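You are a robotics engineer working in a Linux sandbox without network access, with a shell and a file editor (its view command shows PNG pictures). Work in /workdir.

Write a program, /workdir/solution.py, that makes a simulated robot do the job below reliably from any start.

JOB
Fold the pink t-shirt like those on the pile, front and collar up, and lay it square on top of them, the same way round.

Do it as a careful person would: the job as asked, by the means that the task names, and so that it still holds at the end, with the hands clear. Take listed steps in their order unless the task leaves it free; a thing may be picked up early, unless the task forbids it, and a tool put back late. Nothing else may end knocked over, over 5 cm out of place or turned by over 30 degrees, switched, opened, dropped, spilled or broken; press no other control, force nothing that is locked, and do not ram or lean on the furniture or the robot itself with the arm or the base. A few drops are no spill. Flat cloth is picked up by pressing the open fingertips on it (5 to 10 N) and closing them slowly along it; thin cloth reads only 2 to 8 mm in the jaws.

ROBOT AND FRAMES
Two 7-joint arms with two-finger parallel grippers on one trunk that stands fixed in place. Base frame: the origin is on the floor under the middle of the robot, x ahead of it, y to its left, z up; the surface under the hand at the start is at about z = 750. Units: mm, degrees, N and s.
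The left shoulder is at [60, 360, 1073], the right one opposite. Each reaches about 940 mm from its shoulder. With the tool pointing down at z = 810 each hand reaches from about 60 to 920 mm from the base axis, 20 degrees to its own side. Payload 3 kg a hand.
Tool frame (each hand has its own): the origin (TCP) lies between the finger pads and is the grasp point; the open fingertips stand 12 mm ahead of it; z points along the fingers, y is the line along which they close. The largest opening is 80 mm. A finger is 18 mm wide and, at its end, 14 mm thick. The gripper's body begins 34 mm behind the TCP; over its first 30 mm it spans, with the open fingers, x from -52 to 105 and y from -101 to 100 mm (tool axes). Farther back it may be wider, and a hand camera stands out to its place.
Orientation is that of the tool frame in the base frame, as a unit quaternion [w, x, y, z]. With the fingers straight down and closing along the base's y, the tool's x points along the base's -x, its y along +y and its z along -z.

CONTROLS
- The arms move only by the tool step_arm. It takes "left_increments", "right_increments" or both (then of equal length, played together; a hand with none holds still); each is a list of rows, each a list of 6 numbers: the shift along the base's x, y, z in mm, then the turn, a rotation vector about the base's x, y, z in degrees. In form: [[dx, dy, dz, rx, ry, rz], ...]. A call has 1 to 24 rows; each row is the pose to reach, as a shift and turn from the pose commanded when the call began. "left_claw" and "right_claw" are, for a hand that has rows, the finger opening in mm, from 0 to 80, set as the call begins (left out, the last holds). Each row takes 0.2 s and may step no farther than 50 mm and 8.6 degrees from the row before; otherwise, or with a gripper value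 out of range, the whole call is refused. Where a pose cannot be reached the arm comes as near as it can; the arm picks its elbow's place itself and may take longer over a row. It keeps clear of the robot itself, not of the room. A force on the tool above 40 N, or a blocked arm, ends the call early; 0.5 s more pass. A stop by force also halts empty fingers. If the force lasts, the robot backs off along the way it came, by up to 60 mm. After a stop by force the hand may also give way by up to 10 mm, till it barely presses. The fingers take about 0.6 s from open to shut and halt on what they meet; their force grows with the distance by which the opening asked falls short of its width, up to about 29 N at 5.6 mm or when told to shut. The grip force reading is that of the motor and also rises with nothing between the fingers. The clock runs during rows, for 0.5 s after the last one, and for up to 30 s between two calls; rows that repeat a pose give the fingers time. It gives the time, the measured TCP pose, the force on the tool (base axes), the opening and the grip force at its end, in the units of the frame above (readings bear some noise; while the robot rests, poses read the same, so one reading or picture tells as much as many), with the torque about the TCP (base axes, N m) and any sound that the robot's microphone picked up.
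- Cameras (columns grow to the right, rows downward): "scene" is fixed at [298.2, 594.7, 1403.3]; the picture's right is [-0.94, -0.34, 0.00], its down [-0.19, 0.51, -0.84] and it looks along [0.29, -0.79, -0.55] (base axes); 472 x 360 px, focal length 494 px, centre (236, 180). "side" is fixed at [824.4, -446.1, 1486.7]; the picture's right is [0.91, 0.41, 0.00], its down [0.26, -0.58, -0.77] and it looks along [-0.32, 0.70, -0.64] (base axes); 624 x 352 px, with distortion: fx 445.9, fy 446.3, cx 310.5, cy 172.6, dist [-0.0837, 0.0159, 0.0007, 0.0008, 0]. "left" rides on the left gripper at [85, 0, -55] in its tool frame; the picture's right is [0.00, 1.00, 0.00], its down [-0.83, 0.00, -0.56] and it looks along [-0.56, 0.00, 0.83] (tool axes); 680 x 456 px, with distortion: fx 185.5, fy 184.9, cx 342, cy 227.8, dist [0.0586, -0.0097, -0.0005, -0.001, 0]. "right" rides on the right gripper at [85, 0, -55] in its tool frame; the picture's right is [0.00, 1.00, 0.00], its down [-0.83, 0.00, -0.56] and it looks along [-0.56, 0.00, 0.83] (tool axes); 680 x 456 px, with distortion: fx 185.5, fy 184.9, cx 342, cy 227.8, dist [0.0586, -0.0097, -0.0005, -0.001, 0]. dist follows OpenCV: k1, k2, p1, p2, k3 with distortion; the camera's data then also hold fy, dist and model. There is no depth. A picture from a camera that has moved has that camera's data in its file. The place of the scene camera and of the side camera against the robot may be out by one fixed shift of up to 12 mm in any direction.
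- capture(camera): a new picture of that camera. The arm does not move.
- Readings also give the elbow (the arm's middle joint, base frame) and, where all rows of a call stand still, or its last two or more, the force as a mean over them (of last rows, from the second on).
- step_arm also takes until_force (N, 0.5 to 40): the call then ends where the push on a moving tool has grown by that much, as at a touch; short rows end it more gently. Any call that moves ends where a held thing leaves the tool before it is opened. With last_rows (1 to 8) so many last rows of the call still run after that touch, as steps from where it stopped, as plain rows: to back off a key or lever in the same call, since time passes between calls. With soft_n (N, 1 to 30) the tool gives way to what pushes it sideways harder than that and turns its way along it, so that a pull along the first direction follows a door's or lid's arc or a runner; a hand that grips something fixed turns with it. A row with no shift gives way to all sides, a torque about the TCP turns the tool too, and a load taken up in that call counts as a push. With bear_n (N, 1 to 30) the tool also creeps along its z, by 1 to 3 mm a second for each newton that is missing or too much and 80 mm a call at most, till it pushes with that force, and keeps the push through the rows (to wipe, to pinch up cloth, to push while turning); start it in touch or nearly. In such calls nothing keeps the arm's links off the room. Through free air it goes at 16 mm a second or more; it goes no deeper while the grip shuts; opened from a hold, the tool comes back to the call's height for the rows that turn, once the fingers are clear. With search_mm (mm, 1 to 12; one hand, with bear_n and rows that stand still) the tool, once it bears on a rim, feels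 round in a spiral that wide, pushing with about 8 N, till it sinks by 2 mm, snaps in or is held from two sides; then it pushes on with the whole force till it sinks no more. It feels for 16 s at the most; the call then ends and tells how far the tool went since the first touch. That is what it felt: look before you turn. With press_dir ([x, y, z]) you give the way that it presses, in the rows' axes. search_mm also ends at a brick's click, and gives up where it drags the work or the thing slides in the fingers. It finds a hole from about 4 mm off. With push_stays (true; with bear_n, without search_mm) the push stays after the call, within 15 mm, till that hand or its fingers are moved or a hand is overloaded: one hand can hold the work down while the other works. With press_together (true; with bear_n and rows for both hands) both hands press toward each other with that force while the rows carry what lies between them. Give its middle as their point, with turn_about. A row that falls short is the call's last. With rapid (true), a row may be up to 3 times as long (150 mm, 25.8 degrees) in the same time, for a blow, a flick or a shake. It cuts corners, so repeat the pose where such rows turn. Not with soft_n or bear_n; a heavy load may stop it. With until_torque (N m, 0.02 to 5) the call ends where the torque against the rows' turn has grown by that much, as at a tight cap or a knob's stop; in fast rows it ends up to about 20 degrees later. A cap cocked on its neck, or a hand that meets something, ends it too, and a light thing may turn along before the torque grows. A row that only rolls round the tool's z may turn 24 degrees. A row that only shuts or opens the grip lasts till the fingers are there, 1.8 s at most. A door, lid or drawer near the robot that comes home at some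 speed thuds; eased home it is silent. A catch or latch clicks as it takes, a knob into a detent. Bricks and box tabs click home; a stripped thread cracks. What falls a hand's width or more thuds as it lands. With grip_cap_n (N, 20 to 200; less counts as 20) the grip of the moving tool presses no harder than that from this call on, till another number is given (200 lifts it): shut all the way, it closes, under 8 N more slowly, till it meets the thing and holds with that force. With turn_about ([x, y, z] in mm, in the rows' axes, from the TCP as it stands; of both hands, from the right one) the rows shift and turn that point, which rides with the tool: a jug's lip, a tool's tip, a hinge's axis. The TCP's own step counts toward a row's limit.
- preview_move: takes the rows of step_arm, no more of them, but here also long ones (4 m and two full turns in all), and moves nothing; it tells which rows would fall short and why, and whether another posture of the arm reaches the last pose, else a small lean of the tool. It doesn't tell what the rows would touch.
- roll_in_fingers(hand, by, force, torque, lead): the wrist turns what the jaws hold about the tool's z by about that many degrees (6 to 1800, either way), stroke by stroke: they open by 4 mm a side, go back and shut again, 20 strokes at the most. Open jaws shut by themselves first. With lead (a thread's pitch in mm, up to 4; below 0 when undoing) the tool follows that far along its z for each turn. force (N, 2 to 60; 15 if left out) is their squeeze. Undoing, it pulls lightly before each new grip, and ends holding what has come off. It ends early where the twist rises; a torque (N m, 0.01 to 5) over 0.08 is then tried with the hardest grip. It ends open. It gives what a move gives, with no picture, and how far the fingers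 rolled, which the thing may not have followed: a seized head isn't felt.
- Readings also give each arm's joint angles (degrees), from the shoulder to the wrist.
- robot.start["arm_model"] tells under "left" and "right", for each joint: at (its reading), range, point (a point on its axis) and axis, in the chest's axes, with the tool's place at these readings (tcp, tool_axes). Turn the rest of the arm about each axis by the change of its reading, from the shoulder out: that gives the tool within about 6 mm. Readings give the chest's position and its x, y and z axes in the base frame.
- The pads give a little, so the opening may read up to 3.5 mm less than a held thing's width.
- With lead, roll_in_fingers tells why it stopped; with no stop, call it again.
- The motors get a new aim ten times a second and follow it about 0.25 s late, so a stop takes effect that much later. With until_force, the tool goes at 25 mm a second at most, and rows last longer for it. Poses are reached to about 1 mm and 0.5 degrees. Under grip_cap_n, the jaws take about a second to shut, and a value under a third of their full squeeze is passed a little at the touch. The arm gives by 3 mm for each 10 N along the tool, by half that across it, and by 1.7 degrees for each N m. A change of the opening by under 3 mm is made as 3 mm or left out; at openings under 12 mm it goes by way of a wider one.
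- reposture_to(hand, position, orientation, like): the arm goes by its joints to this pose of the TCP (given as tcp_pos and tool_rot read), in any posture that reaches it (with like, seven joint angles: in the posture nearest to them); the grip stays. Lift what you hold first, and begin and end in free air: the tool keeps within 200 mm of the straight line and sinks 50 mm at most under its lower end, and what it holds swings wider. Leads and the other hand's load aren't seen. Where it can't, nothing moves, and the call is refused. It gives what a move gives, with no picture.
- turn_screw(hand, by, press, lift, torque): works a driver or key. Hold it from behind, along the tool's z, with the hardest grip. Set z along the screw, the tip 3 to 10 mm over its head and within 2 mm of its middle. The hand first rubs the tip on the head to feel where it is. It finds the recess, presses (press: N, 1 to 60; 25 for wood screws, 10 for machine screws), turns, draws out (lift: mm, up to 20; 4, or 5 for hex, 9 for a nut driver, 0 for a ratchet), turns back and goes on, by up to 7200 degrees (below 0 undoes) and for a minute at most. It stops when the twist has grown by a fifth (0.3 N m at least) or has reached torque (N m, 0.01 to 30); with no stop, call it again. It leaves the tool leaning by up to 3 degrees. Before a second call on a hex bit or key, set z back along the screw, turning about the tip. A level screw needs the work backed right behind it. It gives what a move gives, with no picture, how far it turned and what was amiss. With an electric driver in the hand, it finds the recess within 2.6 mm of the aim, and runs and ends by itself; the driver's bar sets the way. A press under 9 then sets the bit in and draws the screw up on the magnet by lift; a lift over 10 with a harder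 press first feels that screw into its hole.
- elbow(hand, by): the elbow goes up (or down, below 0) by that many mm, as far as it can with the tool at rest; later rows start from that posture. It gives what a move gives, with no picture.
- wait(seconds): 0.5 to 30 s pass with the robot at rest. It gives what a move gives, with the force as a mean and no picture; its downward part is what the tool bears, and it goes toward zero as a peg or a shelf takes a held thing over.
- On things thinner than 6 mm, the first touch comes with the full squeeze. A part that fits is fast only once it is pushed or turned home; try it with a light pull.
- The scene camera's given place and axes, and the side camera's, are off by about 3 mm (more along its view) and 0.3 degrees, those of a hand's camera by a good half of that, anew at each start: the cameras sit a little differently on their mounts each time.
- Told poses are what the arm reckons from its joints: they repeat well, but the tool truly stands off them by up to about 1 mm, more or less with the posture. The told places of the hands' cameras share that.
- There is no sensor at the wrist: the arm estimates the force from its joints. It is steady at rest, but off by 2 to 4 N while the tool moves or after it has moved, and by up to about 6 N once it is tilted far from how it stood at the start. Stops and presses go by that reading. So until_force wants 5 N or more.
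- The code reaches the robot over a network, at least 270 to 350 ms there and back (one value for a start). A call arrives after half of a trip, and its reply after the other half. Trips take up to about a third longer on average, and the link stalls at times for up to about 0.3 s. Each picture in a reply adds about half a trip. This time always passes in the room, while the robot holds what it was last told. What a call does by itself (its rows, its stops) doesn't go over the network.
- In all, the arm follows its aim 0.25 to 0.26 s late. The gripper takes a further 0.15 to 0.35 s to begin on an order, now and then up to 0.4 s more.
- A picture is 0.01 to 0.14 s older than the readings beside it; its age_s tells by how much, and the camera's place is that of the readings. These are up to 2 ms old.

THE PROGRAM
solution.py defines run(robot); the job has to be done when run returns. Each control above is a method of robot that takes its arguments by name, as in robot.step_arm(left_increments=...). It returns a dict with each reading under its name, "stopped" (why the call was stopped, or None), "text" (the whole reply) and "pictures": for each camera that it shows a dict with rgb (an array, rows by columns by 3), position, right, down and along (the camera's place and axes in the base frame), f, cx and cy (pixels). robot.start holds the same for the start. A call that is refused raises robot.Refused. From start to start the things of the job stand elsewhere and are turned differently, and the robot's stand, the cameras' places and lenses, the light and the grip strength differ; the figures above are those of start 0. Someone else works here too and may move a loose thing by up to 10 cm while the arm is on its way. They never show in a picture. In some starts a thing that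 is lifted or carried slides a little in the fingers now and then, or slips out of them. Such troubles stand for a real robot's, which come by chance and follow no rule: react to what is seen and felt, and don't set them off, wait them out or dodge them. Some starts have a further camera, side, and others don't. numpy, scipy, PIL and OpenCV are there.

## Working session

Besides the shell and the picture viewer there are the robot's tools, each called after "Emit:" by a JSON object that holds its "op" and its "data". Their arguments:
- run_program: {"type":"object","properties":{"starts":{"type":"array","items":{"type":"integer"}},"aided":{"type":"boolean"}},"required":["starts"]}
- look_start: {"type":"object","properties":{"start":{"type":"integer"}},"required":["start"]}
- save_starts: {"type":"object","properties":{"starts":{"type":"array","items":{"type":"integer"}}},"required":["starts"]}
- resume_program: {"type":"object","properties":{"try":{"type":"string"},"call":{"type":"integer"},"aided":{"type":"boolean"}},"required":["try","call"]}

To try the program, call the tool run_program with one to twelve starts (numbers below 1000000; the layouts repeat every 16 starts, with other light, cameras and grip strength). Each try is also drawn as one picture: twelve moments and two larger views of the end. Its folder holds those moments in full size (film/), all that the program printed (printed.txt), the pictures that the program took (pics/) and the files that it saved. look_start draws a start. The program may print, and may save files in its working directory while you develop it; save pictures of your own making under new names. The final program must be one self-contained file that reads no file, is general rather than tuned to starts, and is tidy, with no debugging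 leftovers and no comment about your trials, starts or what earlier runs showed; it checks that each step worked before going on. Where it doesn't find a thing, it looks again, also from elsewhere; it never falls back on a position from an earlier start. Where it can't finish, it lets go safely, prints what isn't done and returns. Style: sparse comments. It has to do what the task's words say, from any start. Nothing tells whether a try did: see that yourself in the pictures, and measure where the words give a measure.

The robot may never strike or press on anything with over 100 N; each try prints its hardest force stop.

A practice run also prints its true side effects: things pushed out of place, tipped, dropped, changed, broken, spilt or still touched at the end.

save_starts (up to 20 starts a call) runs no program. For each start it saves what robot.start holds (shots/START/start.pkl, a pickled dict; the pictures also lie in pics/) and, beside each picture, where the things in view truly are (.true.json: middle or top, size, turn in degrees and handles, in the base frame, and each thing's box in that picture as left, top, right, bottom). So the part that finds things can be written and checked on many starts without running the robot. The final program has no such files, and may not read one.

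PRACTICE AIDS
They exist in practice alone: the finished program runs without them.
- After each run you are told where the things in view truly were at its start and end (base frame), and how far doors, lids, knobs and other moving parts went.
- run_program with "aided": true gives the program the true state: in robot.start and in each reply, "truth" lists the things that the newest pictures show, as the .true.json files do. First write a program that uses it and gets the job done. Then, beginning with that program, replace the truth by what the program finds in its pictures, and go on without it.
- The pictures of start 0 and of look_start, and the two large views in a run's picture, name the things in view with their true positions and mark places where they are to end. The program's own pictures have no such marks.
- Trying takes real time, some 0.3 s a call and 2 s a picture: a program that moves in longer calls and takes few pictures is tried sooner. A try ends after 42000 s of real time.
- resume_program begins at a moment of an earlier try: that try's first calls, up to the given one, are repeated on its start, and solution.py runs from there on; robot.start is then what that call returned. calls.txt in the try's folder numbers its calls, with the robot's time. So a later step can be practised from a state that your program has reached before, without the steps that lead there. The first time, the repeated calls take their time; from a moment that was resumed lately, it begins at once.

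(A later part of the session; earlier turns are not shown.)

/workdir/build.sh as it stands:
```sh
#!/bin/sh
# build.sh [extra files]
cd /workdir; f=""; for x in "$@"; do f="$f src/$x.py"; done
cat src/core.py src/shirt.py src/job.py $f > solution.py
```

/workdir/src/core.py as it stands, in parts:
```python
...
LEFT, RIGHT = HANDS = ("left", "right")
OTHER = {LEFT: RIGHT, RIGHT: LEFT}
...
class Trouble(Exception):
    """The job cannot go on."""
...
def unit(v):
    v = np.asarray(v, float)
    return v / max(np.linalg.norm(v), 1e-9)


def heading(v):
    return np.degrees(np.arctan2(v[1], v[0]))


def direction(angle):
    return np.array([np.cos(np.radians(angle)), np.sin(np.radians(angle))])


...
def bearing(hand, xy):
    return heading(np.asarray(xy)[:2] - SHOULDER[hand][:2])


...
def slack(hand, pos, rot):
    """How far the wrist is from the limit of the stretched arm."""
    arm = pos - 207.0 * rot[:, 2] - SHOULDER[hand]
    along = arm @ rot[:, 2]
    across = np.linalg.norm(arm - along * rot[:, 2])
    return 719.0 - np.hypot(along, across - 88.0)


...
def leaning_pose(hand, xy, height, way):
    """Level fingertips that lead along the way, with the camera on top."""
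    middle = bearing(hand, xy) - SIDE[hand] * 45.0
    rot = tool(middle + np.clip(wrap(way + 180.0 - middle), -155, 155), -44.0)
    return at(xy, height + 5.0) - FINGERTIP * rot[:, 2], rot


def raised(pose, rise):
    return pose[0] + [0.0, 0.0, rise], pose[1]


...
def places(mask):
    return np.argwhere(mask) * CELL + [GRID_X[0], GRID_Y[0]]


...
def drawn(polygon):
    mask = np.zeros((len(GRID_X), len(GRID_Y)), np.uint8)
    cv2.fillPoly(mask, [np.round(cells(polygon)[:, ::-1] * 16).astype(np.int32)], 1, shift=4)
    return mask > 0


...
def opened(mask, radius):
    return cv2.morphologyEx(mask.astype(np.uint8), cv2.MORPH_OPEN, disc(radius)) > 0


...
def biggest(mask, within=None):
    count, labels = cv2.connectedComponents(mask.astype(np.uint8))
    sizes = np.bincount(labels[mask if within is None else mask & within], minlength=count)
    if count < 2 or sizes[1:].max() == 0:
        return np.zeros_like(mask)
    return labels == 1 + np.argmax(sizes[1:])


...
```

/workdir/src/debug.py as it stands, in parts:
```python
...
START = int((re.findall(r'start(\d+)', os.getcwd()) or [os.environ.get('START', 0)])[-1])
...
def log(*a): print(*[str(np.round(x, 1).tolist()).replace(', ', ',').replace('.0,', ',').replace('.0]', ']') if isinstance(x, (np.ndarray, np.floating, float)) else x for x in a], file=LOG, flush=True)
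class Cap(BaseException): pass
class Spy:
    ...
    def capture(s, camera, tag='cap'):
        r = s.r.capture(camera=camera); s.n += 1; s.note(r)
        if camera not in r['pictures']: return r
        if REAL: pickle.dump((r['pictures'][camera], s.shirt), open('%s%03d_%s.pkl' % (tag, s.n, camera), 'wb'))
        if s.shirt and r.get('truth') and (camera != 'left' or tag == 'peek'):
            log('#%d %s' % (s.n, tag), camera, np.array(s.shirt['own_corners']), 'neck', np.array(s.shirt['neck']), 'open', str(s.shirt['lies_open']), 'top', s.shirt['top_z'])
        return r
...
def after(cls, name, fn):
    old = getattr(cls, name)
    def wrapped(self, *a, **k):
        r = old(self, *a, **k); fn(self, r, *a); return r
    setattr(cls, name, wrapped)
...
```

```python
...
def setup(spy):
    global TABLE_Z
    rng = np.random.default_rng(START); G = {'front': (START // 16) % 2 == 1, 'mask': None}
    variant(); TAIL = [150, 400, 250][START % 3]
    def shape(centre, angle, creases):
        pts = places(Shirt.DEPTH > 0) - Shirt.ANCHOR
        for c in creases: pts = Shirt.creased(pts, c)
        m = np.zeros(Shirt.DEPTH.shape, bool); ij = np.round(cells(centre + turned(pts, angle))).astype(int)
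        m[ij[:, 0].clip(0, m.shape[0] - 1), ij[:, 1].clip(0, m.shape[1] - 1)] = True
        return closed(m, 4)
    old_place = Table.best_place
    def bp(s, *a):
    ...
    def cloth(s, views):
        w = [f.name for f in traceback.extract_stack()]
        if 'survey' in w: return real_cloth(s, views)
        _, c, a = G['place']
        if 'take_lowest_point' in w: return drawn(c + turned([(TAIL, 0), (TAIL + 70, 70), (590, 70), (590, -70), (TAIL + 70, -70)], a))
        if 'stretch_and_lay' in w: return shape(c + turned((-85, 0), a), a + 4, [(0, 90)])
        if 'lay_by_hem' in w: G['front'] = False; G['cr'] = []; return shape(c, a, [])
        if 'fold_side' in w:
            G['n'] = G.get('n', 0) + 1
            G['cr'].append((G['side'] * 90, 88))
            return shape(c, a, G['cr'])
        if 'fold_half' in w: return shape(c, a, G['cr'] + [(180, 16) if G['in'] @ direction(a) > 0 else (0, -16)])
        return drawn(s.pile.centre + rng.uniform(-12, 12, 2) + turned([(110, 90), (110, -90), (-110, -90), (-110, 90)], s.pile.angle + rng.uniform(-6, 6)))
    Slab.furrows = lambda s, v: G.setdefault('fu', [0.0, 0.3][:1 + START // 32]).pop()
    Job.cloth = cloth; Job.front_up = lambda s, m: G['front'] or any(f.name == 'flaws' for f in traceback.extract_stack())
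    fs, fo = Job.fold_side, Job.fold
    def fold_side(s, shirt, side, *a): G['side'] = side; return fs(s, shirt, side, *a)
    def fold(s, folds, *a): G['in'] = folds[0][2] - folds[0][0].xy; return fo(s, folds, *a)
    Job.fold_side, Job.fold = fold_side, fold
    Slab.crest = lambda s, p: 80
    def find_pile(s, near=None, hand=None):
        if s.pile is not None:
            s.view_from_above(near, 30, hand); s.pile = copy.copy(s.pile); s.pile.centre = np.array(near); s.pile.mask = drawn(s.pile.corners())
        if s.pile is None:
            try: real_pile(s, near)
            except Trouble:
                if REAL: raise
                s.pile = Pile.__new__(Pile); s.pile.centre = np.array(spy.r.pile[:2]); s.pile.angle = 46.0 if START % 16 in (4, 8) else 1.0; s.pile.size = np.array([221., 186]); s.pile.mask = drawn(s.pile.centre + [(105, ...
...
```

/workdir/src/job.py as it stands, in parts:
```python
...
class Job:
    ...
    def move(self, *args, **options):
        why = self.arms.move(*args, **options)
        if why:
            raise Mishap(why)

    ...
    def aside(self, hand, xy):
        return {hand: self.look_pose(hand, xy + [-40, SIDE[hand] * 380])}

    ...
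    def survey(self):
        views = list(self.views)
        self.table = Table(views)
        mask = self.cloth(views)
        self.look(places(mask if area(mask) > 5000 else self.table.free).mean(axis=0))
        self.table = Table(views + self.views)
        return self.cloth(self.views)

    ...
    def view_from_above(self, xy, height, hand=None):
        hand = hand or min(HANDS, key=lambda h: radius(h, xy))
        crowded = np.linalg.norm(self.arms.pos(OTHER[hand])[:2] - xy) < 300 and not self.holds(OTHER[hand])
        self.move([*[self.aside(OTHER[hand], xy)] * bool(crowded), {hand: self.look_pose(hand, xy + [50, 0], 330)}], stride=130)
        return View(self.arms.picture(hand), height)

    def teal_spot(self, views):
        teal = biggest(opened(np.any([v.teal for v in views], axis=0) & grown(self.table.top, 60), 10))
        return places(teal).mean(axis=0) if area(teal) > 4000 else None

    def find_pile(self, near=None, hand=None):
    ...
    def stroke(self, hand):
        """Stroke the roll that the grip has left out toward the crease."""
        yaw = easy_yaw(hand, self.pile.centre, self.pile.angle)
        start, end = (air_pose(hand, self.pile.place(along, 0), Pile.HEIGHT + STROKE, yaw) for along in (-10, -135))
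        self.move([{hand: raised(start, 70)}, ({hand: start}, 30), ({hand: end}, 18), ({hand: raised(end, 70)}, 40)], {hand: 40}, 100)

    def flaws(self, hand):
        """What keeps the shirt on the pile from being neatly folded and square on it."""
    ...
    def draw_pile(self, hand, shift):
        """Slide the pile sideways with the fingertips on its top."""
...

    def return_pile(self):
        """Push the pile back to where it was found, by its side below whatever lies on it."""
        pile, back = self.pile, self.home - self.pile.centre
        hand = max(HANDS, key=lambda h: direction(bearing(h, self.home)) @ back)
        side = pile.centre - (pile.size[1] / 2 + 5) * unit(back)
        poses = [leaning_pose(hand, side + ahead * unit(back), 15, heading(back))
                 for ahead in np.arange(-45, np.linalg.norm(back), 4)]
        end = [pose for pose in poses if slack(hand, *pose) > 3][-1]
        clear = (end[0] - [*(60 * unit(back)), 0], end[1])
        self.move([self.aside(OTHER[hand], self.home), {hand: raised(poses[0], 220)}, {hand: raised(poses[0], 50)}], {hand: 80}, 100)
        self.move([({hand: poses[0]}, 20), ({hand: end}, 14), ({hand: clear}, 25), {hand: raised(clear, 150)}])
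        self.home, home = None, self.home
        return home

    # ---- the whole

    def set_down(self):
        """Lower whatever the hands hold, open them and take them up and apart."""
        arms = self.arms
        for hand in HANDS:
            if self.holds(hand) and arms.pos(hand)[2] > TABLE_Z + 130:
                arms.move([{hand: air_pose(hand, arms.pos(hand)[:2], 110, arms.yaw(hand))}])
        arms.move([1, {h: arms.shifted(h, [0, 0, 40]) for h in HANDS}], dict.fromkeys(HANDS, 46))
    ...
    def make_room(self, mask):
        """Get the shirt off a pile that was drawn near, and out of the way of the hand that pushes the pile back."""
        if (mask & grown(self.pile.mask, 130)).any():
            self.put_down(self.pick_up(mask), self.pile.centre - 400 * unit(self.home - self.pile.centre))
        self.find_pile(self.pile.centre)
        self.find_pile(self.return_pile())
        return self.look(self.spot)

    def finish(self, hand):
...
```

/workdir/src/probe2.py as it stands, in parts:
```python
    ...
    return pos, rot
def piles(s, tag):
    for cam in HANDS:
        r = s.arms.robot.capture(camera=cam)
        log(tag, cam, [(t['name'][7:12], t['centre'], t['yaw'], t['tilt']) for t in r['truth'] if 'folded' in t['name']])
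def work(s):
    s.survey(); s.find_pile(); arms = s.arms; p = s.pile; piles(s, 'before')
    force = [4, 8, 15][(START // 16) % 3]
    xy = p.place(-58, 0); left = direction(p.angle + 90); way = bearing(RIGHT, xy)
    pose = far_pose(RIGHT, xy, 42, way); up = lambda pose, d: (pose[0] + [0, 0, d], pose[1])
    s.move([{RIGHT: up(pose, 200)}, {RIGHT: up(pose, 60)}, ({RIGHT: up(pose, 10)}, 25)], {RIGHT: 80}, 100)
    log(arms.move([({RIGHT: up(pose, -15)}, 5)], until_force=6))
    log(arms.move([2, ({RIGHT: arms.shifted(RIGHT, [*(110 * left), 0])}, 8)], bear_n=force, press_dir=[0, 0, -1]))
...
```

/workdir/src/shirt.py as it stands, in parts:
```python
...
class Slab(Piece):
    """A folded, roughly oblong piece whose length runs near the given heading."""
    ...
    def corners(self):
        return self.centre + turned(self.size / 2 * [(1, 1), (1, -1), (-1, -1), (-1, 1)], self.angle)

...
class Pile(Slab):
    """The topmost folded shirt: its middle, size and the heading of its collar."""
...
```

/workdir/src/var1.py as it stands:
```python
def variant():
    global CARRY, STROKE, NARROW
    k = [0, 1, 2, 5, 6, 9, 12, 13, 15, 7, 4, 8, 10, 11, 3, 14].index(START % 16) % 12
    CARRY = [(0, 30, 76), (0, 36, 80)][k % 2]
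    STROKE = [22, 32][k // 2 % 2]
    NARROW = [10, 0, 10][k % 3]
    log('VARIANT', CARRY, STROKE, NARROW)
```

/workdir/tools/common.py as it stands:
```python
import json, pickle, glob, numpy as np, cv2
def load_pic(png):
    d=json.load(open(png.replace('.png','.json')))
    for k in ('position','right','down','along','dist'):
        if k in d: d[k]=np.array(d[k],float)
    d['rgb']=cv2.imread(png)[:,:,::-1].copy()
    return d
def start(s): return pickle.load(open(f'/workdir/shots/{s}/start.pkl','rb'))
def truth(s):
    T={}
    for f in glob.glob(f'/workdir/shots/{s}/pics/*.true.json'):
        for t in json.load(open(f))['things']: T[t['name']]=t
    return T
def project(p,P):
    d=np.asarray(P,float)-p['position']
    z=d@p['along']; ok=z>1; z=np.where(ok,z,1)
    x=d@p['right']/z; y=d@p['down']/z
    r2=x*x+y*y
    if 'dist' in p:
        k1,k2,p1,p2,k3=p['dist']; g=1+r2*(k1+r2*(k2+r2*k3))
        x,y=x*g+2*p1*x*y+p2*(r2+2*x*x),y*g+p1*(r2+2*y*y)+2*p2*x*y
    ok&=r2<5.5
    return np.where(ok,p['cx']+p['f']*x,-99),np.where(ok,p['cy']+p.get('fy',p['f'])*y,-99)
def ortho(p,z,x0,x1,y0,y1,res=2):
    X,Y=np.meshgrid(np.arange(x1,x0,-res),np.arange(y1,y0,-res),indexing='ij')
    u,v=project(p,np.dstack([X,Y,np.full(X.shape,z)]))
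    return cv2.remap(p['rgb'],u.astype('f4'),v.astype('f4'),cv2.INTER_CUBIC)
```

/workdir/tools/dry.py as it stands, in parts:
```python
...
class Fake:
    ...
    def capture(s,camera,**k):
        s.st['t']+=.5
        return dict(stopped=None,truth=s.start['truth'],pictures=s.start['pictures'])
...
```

```bash
cd /workdir && python - <<'EOF'
p='src/job.py'; s=open(p).read()
def rep(a,b):
    global s
    assert s.count(a)==1,(s.count(a),a)
    s=s.replace(a,b)
def between(a,b,new):
    global s
    i=s.index(a); j=s.index(b,i); s=s[:i]+new+s[j:]
between('    def return_pile','    # ---- the whole','''    def push_pile(self, back):
        """Push the pile by its side, below whatever lies on it."""
        hand = max(HANDS, key=lambda h: direction(bearing(h, self.home)) @ back)
        side = self.pile.centre - (self.pile.size[1] / 2 + 5) * unit(back)
        poses = [leaning_pose(hand, side + ahead * unit(back), 15, heading(back))
                 for ahead in np.arange(-45, np.linalg.norm(back), 4)]
        end = max(poses, key=lambda pose: pose[0][:2] @ unit(back) + 9 * min(slack(hand, *pose) - 3, 0))
        clear = (end[0] - [*(60 * unit(back)), 0], end[1])
        self.move([self.aside(OTHER[hand], self.home), {hand: raised(poses[0], 220)}, {hand: raised(poses[0], 50)}], {hand: 80}, 100)
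        self.move([({hand: poses[0]}, 20), ({hand: end}, 14), ({hand: clear}, 25), {hand: raised(clear, 150)}])
        return hand

    def return_pile(self):
        for _ in range(3):
            view = self.view_from_above(self.home, Pile.HEIGHT, self.push_pile(self.home - self.pile.centre))
            top = biggest(opened(view.teal | view.pink, 10), drawn(self.pile.corners() - self.pile.centre + self.home))
            if not top.any():
                break
            self.pile.centre = places(top).mean(axis=0)
            if np.linalg.norm(self.pile.centre - self.home) < 35:
                self.home = None
                return
        raise Trouble("the pile is not back in its place")

''')
rep('''        self.find_pile(self.return_pile())
''','''        self.return_pile()
        self.find_pile(self.pile.centre)
''')
open(p,'w').write(s)
p='src/ghost.py'; s=open(p).read()
s=s.replace("Slab.furrows = lambda s, v: G.setdefault('fu', [0.0, 0.3][:1 + START // 32]).pop()","Slab.furrows = lambda s, v: G.setdefault('fu', [0.0] * 9 + [0.5, 0.5] * (START // 32)).pop()")
s=s.replace("s.pile.centre + rng.uniform(-12, 12, 2)","s.pile.centre + rng.uniform(-5, 5, 2)").replace("rng.uniform(-6, 6)","rng.uniform(-3, 3)")
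s=s.replace("TAIL = [150, 400, 250][START % 3]","TAIL = [150, 300, 250][START % 3]")
s=s.replace("        if 'stretch_and_lay' in w","        if 'put_down' in w or 'make_room' in w: return drawn(s.spot + [(90, 90), (90, -90), (-90, -90), (-90, 90)])\n        if 'stretch_and_lay' in w")
s=s.replace("    variant(); TAIL","    if START >= 64: return probe(spy)\n    def return_pile(s):\n        s.view_from_above(s.home, 40, s.push_pile(s.home - s.pile.centre)); s.pile.centre, s.home = s.home, None\n    Job.return_pile = return_pile\n    variant(); TAIL")
s+='''
def piles(s, tag):
    r = s.arms.robot.capture(camera=RIGHT); r2 = s.arms.robot.capture(camera=LEFT)
    log(tag, [(t['name'][7:12], t['centre'], t['yaw'], t['tilt']) for t in r['truth'] + r2['truth'] if 'folded teal' in t['name']])
def probe(spy):
    def work(s):
        s.survey(); s.find_pile(s.teal_spot(s.views)); piles(s, 'before')
        s.draw_pile(RIGHT, 90.0); piles(s, 'dragged')
        s.return_pile(); piles(s, 'pushed')
    Job.work = work; spy.cap = 70
'''
open(p,'w').write(s)
EOF
./build.sh debug var1 ghost && for n in 4 20 36 8 40 37; do python tools/dry.py $n 2>&1 | grep "SLACK\|MISHAP\|Error\|^done \|^crash\|^trouble\|push_pile\|put_down\|WHY" | cut -c1-170 | tail -22; done
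```

```text
#67 push_pile<return_pile t=127.5 +4.8 17r 0s l [633,236,829] f[0,0,0] g80.0 j3=0 | r [796,-426,1162] f[0,0,0] g80.0 j3=4 
#68 push_pile<return_pile t=133.2 +5.6 24r 0s l [842,44,779] f[0,0,0] g80.0 j3=0 
#69 push_pile<return_pile t=136.0 +2.8 10r 0s l [827,58,929] f[0,0,0] g80.0 j3=0 
done 139 3
#67 push_pile<return_pile t=127.1 +4.8 17r 0s l [633,236,829] f[0,0,0] g80.0 j3=0 | r [796,-426,1162] f[0,0,0] g80.0 j3=4 
#68 push_pile<return_pile t=132.8 +5.6 24r 0s l [842,44,779] f[0,0,0] g80.0 j3=0 
#69 push_pile<return_pile t=135.6 +2.8 10r 0s l [827,58,929] f[0,0,0] g80.0 j3=0 
done 139 3
  MISHAP it is not smooth
#78 put_down<make_room t=142.3 +3.4 13r 0s l [392,406,812] f[0,0,0] g3.0 j3=0 | r [415,26,1162] f[0,0,0] g80.0 j3=4 
#84 push_pile<return_pile t=152.7 +4.6 16r 0s l [633,236,829] f[0,0,0] g80.0 j3=0 | r [796,-426,1162] f[0,0,0] g80.0 j3=4 
#85 push_pile<return_pile t=158.4 +5.7 24r 0s l [842,44,779] f[0,0,0] g80.0 j3=0 
#86 push_pile<return_pile t=161.2 +2.8 10r 0s l [827,58,929] f[0,0,0] g80.0 j3=0 
#156 push_pile<return_pile t=292.8 +4.8 17r 0s l [633,236,829] f[0,0,0] g80.0 j3=0 | r [796,-426,1162] f[0,0,0] g80.0 j3=4 
#157 push_pile<return_pile t=298.4 +5.6 24r 0s l [842,44,779] f[0,0,0] g80.0 j3=0 
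#158 push_pile<return_pile t=301.3 +2.9 10r 0s l [827,58,929] f[0,0,0] g80.0 j3=0 
done 305 6
#160 push_pile<return_pile t=304.2 +5.6 24r 0s l [758,-9,779] f[0,0,0] g80.0 j3=-1 
#161 push_pile<return_pile t=305.8 +1.6 4r 0s l [758,-9,929] f[0,0,0] g80.0 j3=-1 
  MISHAP it is not square on the pile
#235 put_down<make_room t=444.2 +3.4 13r 0s l [373,291,812] f[0,0,0] g3.0 j3=-1 | r [396,-89,1162] f[0,0,0] g80.0 j3=5 
#241 push_pile<return_pile t=454.4 +4.6 16r 0s l [616,121,829] f[0,0,0] g80.0 j3=-1 | r [787,-492,1162] f[0,0,0] g80.0 j3=5 
#242 push_pile<return_pile t=460.1 +5.6 24r 0s l [758,-9,779] f[0,0,0] g80.0 j3=-1 
#243 push_pile<return_pile t=461.7 +1.6 4r 0s l [758,-9,929] f[0,0,0] g80.0 j3=-1 
  MISHAP it is not square on the pile
#317 put_down<make_room t=599.9 +3.5 13r 0s l [373,291,812] f[0,0,0] g3.0 j3=-1 | r [396,-89,1162] f[0,0,0] g80.0 j3=5 
#323 push_pile<return_pile t=610.1 +4.5 16r 0s l [616,121,829] f[0,0,0] g80.0 j3=-1 | r [787,-492,1162] f[0,0,0] g80.0 j3=5 
#324 push_pile<return_pile t=615.7 +5.6 24r 0s l [758,-9,779] f[0,0,0] g80.0 j3=-1 
#325 push_pile<return_pile t=617.4 +1.6 4r 0s l [758,-9,929] f[0,0,0] g80.0 j3=-1 
  MISHAP it is not square on the pile
#398 put_down<make_room t=754.9 +3.6 14r 0s l [373,291,812] f[0,0,0] g3.0 j3=-1 | r [396,-89,1162] f[0,0,0] g80.0 j3=5 
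#404 push_pile<return_pile t=765.1 +4.5 16r 0s l [616,121,829] f[0,0,0] g80.0 j3=-1 | r [787,-492,1162] f[0,0,0] g80.0 j3=5 
#405 push_pile<return_pile t=770.8 +5.6 24r 0s l [758,-9,779] f[0,0,0] g80.0 j3=-1 
#406 push_pile<return_pile t=772.4 +1.6 4r 0s l [758,-9,929] f[0,0,0] g80.0 j3=-1 
#477 push_pile<return_pile t=905.2 +4.5 16r 0s l [616,121,829] f[0,0,0] g80.0 j3=-1 | r [787,-492,1162] f[0,0,0] g80.0 j3=5 
#478 push_pile<return_pile t=910.9 +5.6 24r 0s l [758,-9,779] f[0,0,0] g80.0 j3=-1 
#479 push_pile<return_pile t=912.5 +1.6 4r 0s l [758,-9,929] f[0,0,0] g80.0 j3=-1 
trouble the pink t-shirt lies on the pile, but it is not square on the pile
trouble the pink t-shirt lies on the pile, but it is not square on the pile 916 18
#167 push_pile<return_pile t=315.1 +5.6 24r 0s l [758,-9,779] f[0,0,0] g80.0 j3=-1 
#168 push_pile<return_pile t=316.7 +1.6 4r 0s l [758,-9,929] f[0,0,0] g80.0 j3=-1 
  MISHAP it is not square on the pile
#242 put_down<make_room t=455.3 +3.4 13r 0s l [373,291,812] f[0,0,0] g3.0 j3=-1 | r [396,-89,1162] f[0,0,0] g80.0 j3=5 
#248 push_pile<return_pile t=465.5 +4.6 16r 0s l [616,121,829] f[0,0,0] g80.0 j3=-1 | r [787,-492,1162] f[0,0,0] g80.0 j3=5 
#249 push_pile<return_pile t=471.2 +5.6 24r 0s l [758,-9,779] f[0,0,0] g80.0 j3=-1 
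#250 push_pile<return_pile t=472.8 +1.6 4r 0s l [758,-9,929] f[0,0,0] g80.0 j3=-1 
  MISHAP it is not square on the pile
#324 put_down<make_room t=611.1 +3.5 13r 0s l [373,291,812] f[0,0,0] g3.0 j3=-1 | r [396,-89,1162] f[0,0,0] g80.0 j3=5 
#330 push_pile<return_pile t=621.4 +4.5 16r 0s l [616,121,829] f[0,0,0] g80.0 j3=-1 | r [787,-492,1162] f[0,0,0] g80.0 j3=5 
#331 push_pile<return_pile t=627.0 +5.6 24r 0s l [758,-9,779] f[0,0,0] g80.0 j3=-1 
#332 push_pile<return_pile t=628.7 +1.6 4r 0s l [758,-9,929] f[0,0,0] g80.0 j3=-1 
  MISHAP it is not square on the pile
#405 put_down<make_room t=766.4 +3.6 14r 0s l [373,291,812] f[0,0,0] g3.0 j3=-1 | r [396,-89,1162] f[0,0,0] g80.0 j3=5 
#411 push_pile<return_pile t=776.6 +4.5 16r 0s l [616,121,829] f[0,0,0] g80.0 j3=-1 | r [787,-492,1162] f[0,0,0] g80.0 j3=5 
#412 push_pile<return_pile t=782.3 +5.6 24r 0s l [758,-9,779] f[0,0,0] g80.0 j3=-1 
#413 push_pile<return_pile t=783.9 +1.6 4r 0s l [758,-9,929] f[0,0,0] g80.0 j3=-1 
#484 push_pile<return_pile t=916.9 +4.5 16r 0s l [616,121,829] f[0,0,0] g80.0 j3=-1 | r [787,-492,1162] f[0,0,0] g80.0 j3=5 
#485 push_pile<return_pile t=922.6 +5.6 24r 0s l [758,-9,779] f[0,0,0] g80.0 j3=-1 
#486 push_pile<return_pile t=924.2 +1.6 4r 0s l [758,-9,929] f[0,0,0] g80.0 j3=-1 
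trouble the pink t-shirt lies on the pile, but it is not square on the pile
trouble the pink t-shirt lies on the pile, but it is not square on the pile 927 16
  MISHAP it is not smooth
done 224 5
```

```bash
cd /workdir && python - <<'EOF'
p='src/ghost.py'; s=open(p).read()
s=s.replace("    Slab.crest =","    after(View, '__init__', lambda v, r, *a: any(f.name == 'flaws' for f in traceback.extract_stack()) and v.teal.fill(False))\n    spy.cap = 175\n    Slab.crest =")
open(p,'w').write(s)
EOF
./build.sh debug var1 ghost && python tools/dry.py 8 2>&1 | tail -3
```

```text
#71 view_from_above<return_pile t=137.5 +3.2 12r 0s l [708,2,1092] f[0,0,0] g80.0 j3=-1 
done
done 138 4
```

Emit:
{"op": "run_program", "data": {"starts": [4,20,8,36,15,37,68,84,72,88], "aided": true}}

```text
start 4: the program ran to its end; ended at 163 s after 71 calls; force stops 0; side effects: none; picture: runs/019_start4/film.png
truly, at the start (base frame, mm): pink t-shirt middle [727.0, 237.0, 772.0], its own corners (two of the hem, then the upper outer ends) [[698.0, 190.0, 753.0], [727.0, 244.0, 752.0], [789.0, 204.0, 751.0], [626.0, 308.0, 752.0]], the middle of its top edge [745.0, 292.0, 752.0], 22% lying open; folded teal t-shirt middle [958.0, -53.0, 781.0], turned -44.0 degrees; folded cream t-shirt middle [962.0, -43.0, 760.0], turned -46.0 degrees
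truly, at the end (base frame, mm): pink t-shirt middle [727.0, 237.0, 772.0], its own corners (two of the hem, then the upper outer ends) [[698.0, 190.0, 753.0], [727.0, 244.0, 752.0], [789.0, 204.0, 751.0], [626.0, 308.0, 752.0]], the middle of its top edge [745.0, 292.0, 752.0], 22% lying open
truly, parts that move: light switch rocker turns from -7 (shut) to 7 (open) degrees: 7 at the start, 7 to 7 on the way, 7 at the end
done 163 422

start 20: the program ran to its end; ended at 162 s after 71 calls; force stops 0; side effects: none; picture: runs/019_start20/film.png
truly, at the start (base frame, mm): pink t-shirt middle [727.0, 237.0, 772.0], its own corners (two of the hem, then the upper outer ends) [[698.0, 190.0, 753.0], [727.0, 244.0, 752.0], [789.0, 204.0, 751.0], [626.0, 308.0, 752.0]], the middle of its top edge [745.0, 292.0, 752.0], 22% lying open
truly, at the end (base frame, mm): pink t-shirt middle [727.0, 237.0, 772.0], its own corners (two of the hem, then the upper outer ends) [[698.0, 190.0, 753.0], [727.0, 244.0, 752.0], [789.0, 204.0, 751.0], [626.0, 308.0, 752.0]], the middle of its top edge [745.0, 292.0, 752.0], 22% lying open
truly, parts that move: light switch rocker turns from -7 (shut) to 7 (open) degrees: 7 at the start, 7 to 7 on the way, 7 at the end
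done 161 421

start 8: the program ran to its end; ended at 165 s after 72 calls; force stops 0; side effects: none; picture: runs/019_start8/film.png
truly, at the start (base frame, mm): pink t-shirt middle [642.0, 240.0, 772.0], its own corners (two of the hem, then the upper outer ends) [[606.0, 198.0, 753.0], [644.0, 247.0, 752.0], [698.0, 198.0, 751.0], [554.0, 326.0, 751.0]], the middle of its top edge [669.0, 292.0, 752.0], 22% lying open; folded teal t-shirt middle [887.0, -124.0, 781.0], turned -44.0 degrees; folded cream t-shirt middle [891.0, -114.0, 760.0], turned -46.0 degrees
truly, at the end (base frame, mm): pink t-shirt middle [642.0, 240.0, 772.0], its own corners (two of the hem, then the upper outer ends) [[606.0, 198.0, 753.0], [644.0, 247.0, 752.0], [698.0, 198.0, 751.0], [554.0, 326.0, 751.0]], the middle of its top edge [669.0, 292.0, 752.0], 22% lying open; folded teal t-shirt middle [887.0, -124.0, 781.0], turned -44.0 degrees
truly, parts that move: light switch rocker turns from -7 (shut) to 7 (open) degrees: 7 at the start, 7 to 7 on the way, 7 at the end
done 164 419

start 36: the program ran to its end; ended at 176 s after 84 calls; force stops 0; side effects: none; picture: runs/019_start36/film.png
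truly, at the start (base frame, mm): pink t-shirt middle [727.0, 237.0, 772.0], its own corners (two of the hem, then the upper outer ends) [[698.0, 190.0, 753.0], [727.0, 244.0, 752.0], [789.0, 204.0, 751.0], [626.0, 308.0, 752.0]], the middle of its top edge [745.0, 292.0, 752.0], 22% lying open; folded teal t-shirt middle [958.0, -53.0, 781.0], turned -44.0 degrees; light switch rocker middle [838.0, 697.0, 1193.0], turned to 7.0 degrees (shut -7.0, open 7.0); folded cream t-shirt middle [962.0, -43.0, 760.0], turned -46.0 degrees
truly, at the end (base frame, mm): pink t-shirt middle [727.0, 237.0, 772.0], its own corners (two of the hem, then the upper outer ends) [[698.0, 190.0, 753.0], [727.0, 244.0, 752.0], [789.0, 204.0, 751.0], [626.0, 308.0, 752.0]], the middle of its top edge [745.0, 292.0, 752.0], 22% lying open; folded teal t-shirt middle [958.0, -53.0, 781.0], turned -44.0 degrees
truly, parts that move: light switch rocker turns from -7 (shut) to 7 (open) degrees: 7 at the start, 7 to 7 on the way, 7 at the end; door lever turns from 0 (shut) to 40 (open) degrees: -0 at the start, -0 to -0 on the way, -0 at the end
cap 175 460

start 15: the program ran to its end; ended at 131 s after 60 calls; force stops 0; side effects: none; picture: runs/019_start15/film.png
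truly, at the start (base frame, mm): pink t-shirt middle [668.0, -224.0, 772.0], its own corners (two of the hem, then the upper outer ends) [[615.0, -240.0, 753.0], [673.0, -219.0, 752.0], [692.0, -290.0, 751.0], [641.0, -104.0, 751.0]], the middle of its top edge [719.0, -196.0, 752.0], 22% lying open; folded teal t-shirt middle [640.0, -664.0, 781.0], turned -89.0 degrees; folded cream t-shirt middle [650.0, -660.0, 760.0], turned -91.0 degrees
truly, at the end (base frame, mm): pink t-shirt middle [668.0, -224.0, 772.0], its own corners (two of the hem, then the upper outer ends) [[615.0, -240.0, 753.0], [673.0, -219.0, 752.0], [692.0, -290.0, 751.0], [641.0, -104.0, 751.0]], the middle of its top edge [719.0, -196.0, 752.0], 22% lying open; folded teal t-shirt middle [640.0, -664.0, 781.0], turned -89.0 degrees; folded cream t-shirt middle [650.0, -660.0, 760.0], turned -91.0 degrees; perforated press basket middle [705.0, -910.0, 775.0], turned -90.0 degrees; black press plate middle [595.0, -925.0, 765.0], turned -90.0 degrees; pomegranate half middle [490.0, -935.0, 763.0], turned -90.0 degrees; steel juice pan middle [688.0, -1025.0, 760.0], turned -90.0 degrees
truly, parts that move: light switch rocker turns from -7 (shut) to 7 (open) degrees: 7 at the start, 7 to 7 on the way, 7 at the end
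done 130 343

start 37: the program ran to its end; ended at 176 s after 80 calls; force stops 0; side effects: none; picture: runs/019_start37/film.png
truly, at the start (base frame, mm): pink t-shirt middle [587.0, -282.0, 772.0], its own corners (two of the hem, then the upper outer ends) [[532.0, -290.0, 753.0], [592.0, -278.0, 752.0], [601.0, -351.0, 751.0], [577.0, -159.0, 751.0]], the middle of its top edge [641.0, -261.0, 752.0], 22% lying open
truly, at the end (base frame, mm): pink t-shirt middle [587.0, -282.0, 772.0], its own corners (two of the hem, then the upper outer ends) [[532.0, -290.0, 753.0], [592.0, -278.0, 752.0], [601.0, -351.0, 751.0], [577.0, -159.0, 751.0]], the middle of its top edge [641.0, -261.0, 752.0], 22% lying open
truly, parts that move: light switch rocker turns from -7 (shut) to 7 (open) degrees: 7 at the start, 7 to 7 on the way, 7 at the end
cap 176 451

start 68: the program ran to its end; ended at 36 s after 21 calls; force stops 0; side effects: none; picture: runs/019_start68/film.png
truly, at the start (base frame, mm): pink t-shirt middle [727.0, 237.0, 772.0], its own corners (two of the hem, then the upper outer ends) [[698.0, 190.0, 753.0], [727.0, 244.0, 752.0], [789.0, 204.0, 751.0], [626.0, 308.0, 752.0]], the middle of its top edge [745.0, 292.0, 752.0], 22% lying open
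truly, at the end (base frame, mm): pink t-shirt middle [727.0, 237.0, 771.0], its own corners (two of the hem, then the upper outer ends) [[698.0, 189.0, 753.0], [727.0, 244.0, 752.0], [789.0, 204.0, 751.0], [626.0, 308.0, 752.0]], the middle of its top edge [745.0, 292.0, 752.0], 22% lying open; folded teal t-shirt middle [956.0, -47.0, 781.0], turned -46.0 degrees; folded cream t-shirt middle [954.0, -33.0, 760.0], turned -45.0 degrees
done 34 153

start 84: the program ran to its end; ended at 37 s after 21 calls; force stops 0; side effects: none; picture: runs/019_start84/film.png
truly, at the start (base frame, mm): pink t-shirt middle [727.0, 237.0, 772.0], its own corners (two of the hem, then the upper outer ends) [[698.0, 190.0, 753.0], [727.0, 244.0, 752.0], [789.0, 204.0, 751.0], [626.0, 308.0, 752.0]], the middle of its top edge [745.0, 292.0, 752.0], 22% lying open
truly, at the end (base frame, mm): pink t-shirt middle [727.0, 237.0, 771.0], its own corners (two of the hem, then the upper outer ends) [[698.0, 189.0, 753.0], [727.0, 244.0, 752.0], [789.0, 204.0, 751.0], [626.0, 308.0, 752.0]], the middle of its top edge [745.0, 292.0, 752.0], 22% lying open; folded teal t-shirt middle [958.0, -48.0, 781.0], turned -46.0 degrees; folded cream t-shirt middle [956.0, -35.0, 760.0], turned -45.0 degrees
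done 35 152

start 72: the program ran to its end; ended at 37 s after 21 calls; force stops 0; side effects: none; picture: runs/019_start72/film.png
truly, at the start (base frame, mm): pink t-shirt middle [642.0, 240.0, 772.0], its own corners (two of the hem, then the upper outer ends) [[606.0, 198.0, 753.0], [644.0, 247.0, 752.0], [698.0, 198.0, 751.0], [554.0, 326.0, 751.0]], the middle of its top edge [669.0, 292.0, 752.0], 22% lying open
truly, at the end (base frame, mm): pink t-shirt middle [642.0, 240.0, 772.0], its own corners (two of the hem, then the upper outer ends) [[606.0, 198.0, 753.0], [644.0, 247.0, 752.0], [698.0, 198.0, 751.0], [554.0, 326.0, 751.0]], the middle of its top edge [669.0, 292.0, 752.0], 22% lying open; folded teal t-shirt middle [884.0, -123.0, 781.0], turned -50.0 degrees; folded cream t-shirt middle [887.0, -113.0, 760.0], turned -50.0 degrees; pomegranate half middle [972.0, -421.0, 763.0], turned -45.0 degrees
done 35 125

start 88: the program ran to its end; ended at 37 s after 21 calls; force stops 0; side effects: none; picture: runs/019_start88/film.png
truly, at the start (base frame, mm): pink t-shirt middle [642.0, 240.0, 772.0], its own corners (two of the hem, then the upper outer ends) [[606.0, 198.0, 753.0], [644.0, 247.0, 752.0], [698.0, 198.0, 751.0], [554.0, 326.0, 751.0]], the middle of its top edge [669.0, 292.0, 752.0], 22% lying open; folded teal t-shirt middle [887.0, -124.0, 781.0], turned -44.0 degrees; light switch rocker middle [768.0, 626.0, 1193.0], turned to 7.0 degrees (shut -7.0, open 7.0); folded cream t-shirt middle [891.0, -114.0, 760.0], turned -46.0 degrees
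truly, at the end (base frame, mm): pink t-shirt middle [642.0, 240.0, 772.0], its own corners (two of the hem, then the upper outer ends) [[606.0, 198.0, 753.0], [644.0, 247.0, 752.0], [698.0, 198.0, 751.0], [554.0, 326.0, 751.0]], the middle of its top edge [669.0, 292.0, 752.0], 22% lying open; folded teal t-shirt middle [883.0, -120.0, 781.0], turned -48.0 degrees; folded cream t-shirt middle [895.0, -117.0, 760.0], turned -47.0 degrees; pomegranate half middle [972.0, -421.0, 763.0], turned -45.0 degrees
truly, parts that move: light switch rocker turns from -7 (shut) to 7 (open) degrees: 7 at the start, 7 to 7 on the way, 7 at the end
done 35 129
```

```bash
cd /workdir; for s in 4 20 8 36 15 37; do echo == $s; grep "WHY\|SLACK\|MISHAP\|reposture\|Error" runs/019_start$s/log.txt | cut -c1-260; done; for s in 68 72; do echo == $s; grep -v "cap right" runs/019_start$s/log.txt | cut -c1-190; done
```

```text
== 4
== 20
== 8
== 36
  MISHAP it is not smooth
== 15
== 37
  MISHAP it is not smooth
== 68
#1 look<survey t=2.5 +2.5 3r 8s l [738,419,1162] f[0,2,0] g80.0 j3=5 | r [689,28,1162] f[1,1,0] g80.0 j3=1 
#4 view_from_above<find_pile t=5.5 +3.0 2r 5s r [770,-149,1092] f[0,0,0] g80.0 j3=-1 
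  PILE [955.8,-53.9] angle 47.4 LxW 210.9 176.0
before [('teal ', [958.0, -53.0, 781.0], -44.0, 0), ('teal ', [958.0, -53.0, 781.0], -44.0, 0)]
#8 draw_pile t=11.1 +5.6 15r 11s r [906,-102,815] f[0,0,-2] g80.0 j3=16 
#9 draw_pile t=12.7 +1.6 5r 6s r [906,-103,805] f[-1,0,-1] g80.0 j3=16 stopped in row 4 (right hand): the force on the tool changed by as much as was asked; the commanded pose now l
#10 draw_pile t=15.3 +2.6 9r 15s r [837,-38,800] f[0,-2,8] g80.0 j3=-2 
#11 draw_pile t=16.5 +1.2 2r 6s r [835,-37,884] f[-1,0,-1] g80.0 j3=4 
#12 view_from_above<find_pile t=19.7 +3.2 11r 9s r [742,-74,1087] f[0,0,0] g80.0 j3=-5 
  PILE [889.3,10.1] angle 47.4 LxW 210.4 175.6
dragged [('teal ', [891.0, 11.0, 781.0], -44.0, 0), ('teal ', [891.0, 11.0, 781.0], -44.0, 0)]
#16 push_pile<return_pile t=25.9 +6.2 18r 12s l [780,114,829] f[1,5,2] g80.0 j3=27 | r [795,-422,1157] f[0,-1,-1] g80.0 j3=-14 
#17 push_pile<return_pile t=30.9 +5.0 20r 45s l [835,62,929] f[1,6,1] g80.0 j3=43 
#18 view_from_above<return_pile t=34.3 +3.4 12r 9s l [738,63,1092] f[0,3,0] g80.0 j3=6 
pushed [('teal ', [956.0, -47.0, 781.0], -46.0, 0), ('teal ', [956.0, -47.0, 781.0], -46.0, 0)]
done
== 72
#1 look<survey t=2.4 +2.4 2r 6s l [660,424,1162] f[1,1,-1] g80.0 j3=0 | r [658,63,1162] f[1,0,-1] g80.0 j3=8 
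#4 view_from_above<find_pile t=5.6 +3.2 3r 5s r [782,-193,1092] f[0,0,1] g80.0 j3=2 
  PILE [887.3,-126.9] angle 47.4 LxW 208.2 174.0
before [('teal ', [887.0, -124.0, 781.0], -44.0, 0), ('teal ', [887.0, -124.0, 781.0], -44.0, 0)]
#8 draw_pile t=11.3 +5.7 15r 10s r [837,-175,815] f[0,2,0] g80.0 j3=-3 
#9 draw_pile t=13.0 +1.7 5r 8s r [837,-175,806] f[-2,2,0] g80.0 j3=-4 stopped in row 4 (right hand): the force on the tool changed by as much as was asked; the commanded pose now l
#10 draw_pile t=15.7 +2.7 9r 14s r [768,-110,802] f[3,0,7] g80.0 j3=-29 
#11 draw_pile t=17.0 +1.3 2r 7s r [767,-109,887] f[0,2,0] g80.0 j3=-19 
#12 view_from_above<find_pile t=20.2 +3.2 11r 10s r [754,-107,1088] f[0,0,1] g80.0 j3=-5 
  PILE [824.2,-63.8] angle 44.1 LxW 207.9 174.5
dragged [('teal ', [824.0, -62.0, 781.0], -47.0, 0), ('teal ', [824.0, -62.0, 781.0], -47.0, 0)]
#16 push_pile<return_pile t=26.6 +6.4 18r 11s l [718,43,829] f[0,1,1] g80.0 j3=24 | r [785,-494,1158] f[2,1,2] g80.0 j3=-12 
#17 push_pile<return_pile t=31.5 +4.9 20r 18s l [769,-7,929] f[2,-2,0] g80.0 j3=34 
#18 view_from_above<return_pile t=34.9 +3.4 12r 8s l [708,2,1092] f[3,0,1] g80.0 j3=-3 
pushed [('teal ', [884.0, -123.0, 781.0], -50.0, 0), ('teal ', [884.0, -123.0, 781.0], -50.0, 0)]
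done
```

```bash
cd /workdir && cp src/job.py src/job_020.py && cp src/shirt.py src/shirt_020.py && cat > src/real1.py <<'EOF'

after(Slab, 'crest', lambda s, r, *a: log('  crest', r))
def setup(spy):
    variant(); spy.cap = 330
    def finish(s, hand):
        s.flaws(hand); s.stroke(hand); flaws = s.flaws(hand)
        if s.home is not None and (not flaws or spy.t > 215):
            spy.cap += 25; s.return_pile()
        if flaws and spy.t > 215: raise Cap()
        return flaws
    Job.finish = finish
    old = Job.stack
    def stack(s, p):
        spy.cap = max(spy.cap, spy.t + 60); return old(s, p)
    Job.stack = stack
EOF
sed -i "s/if s.shirt and r.get('truth') and (camera != 'left' or tag == 'peek'):/if s.shirt and r.get('truth') and (camera != 'left' or 'flaws' in s.where()):/" src/debug.py
./build.sh debug var1 real1 && python -c "
import runpy; runpy.run_path('solution.py')" && python tools/dry.py 0 2>&1 | tail -4 | cut -c1-200
```

```text
#10 view_from_above<find_pile t=8.3 +1.5 1r 0s r [599,-416,1092] f[0,0,0] g80.0 j3=1 
#11 cap right [[549,24,753],[607,46,752],[627,-25,751],[574,160,751]] neck [652,69,752] open 0.22 top 815.0
trouble the pile is not in view
trouble the pile is not in view 8 1
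```

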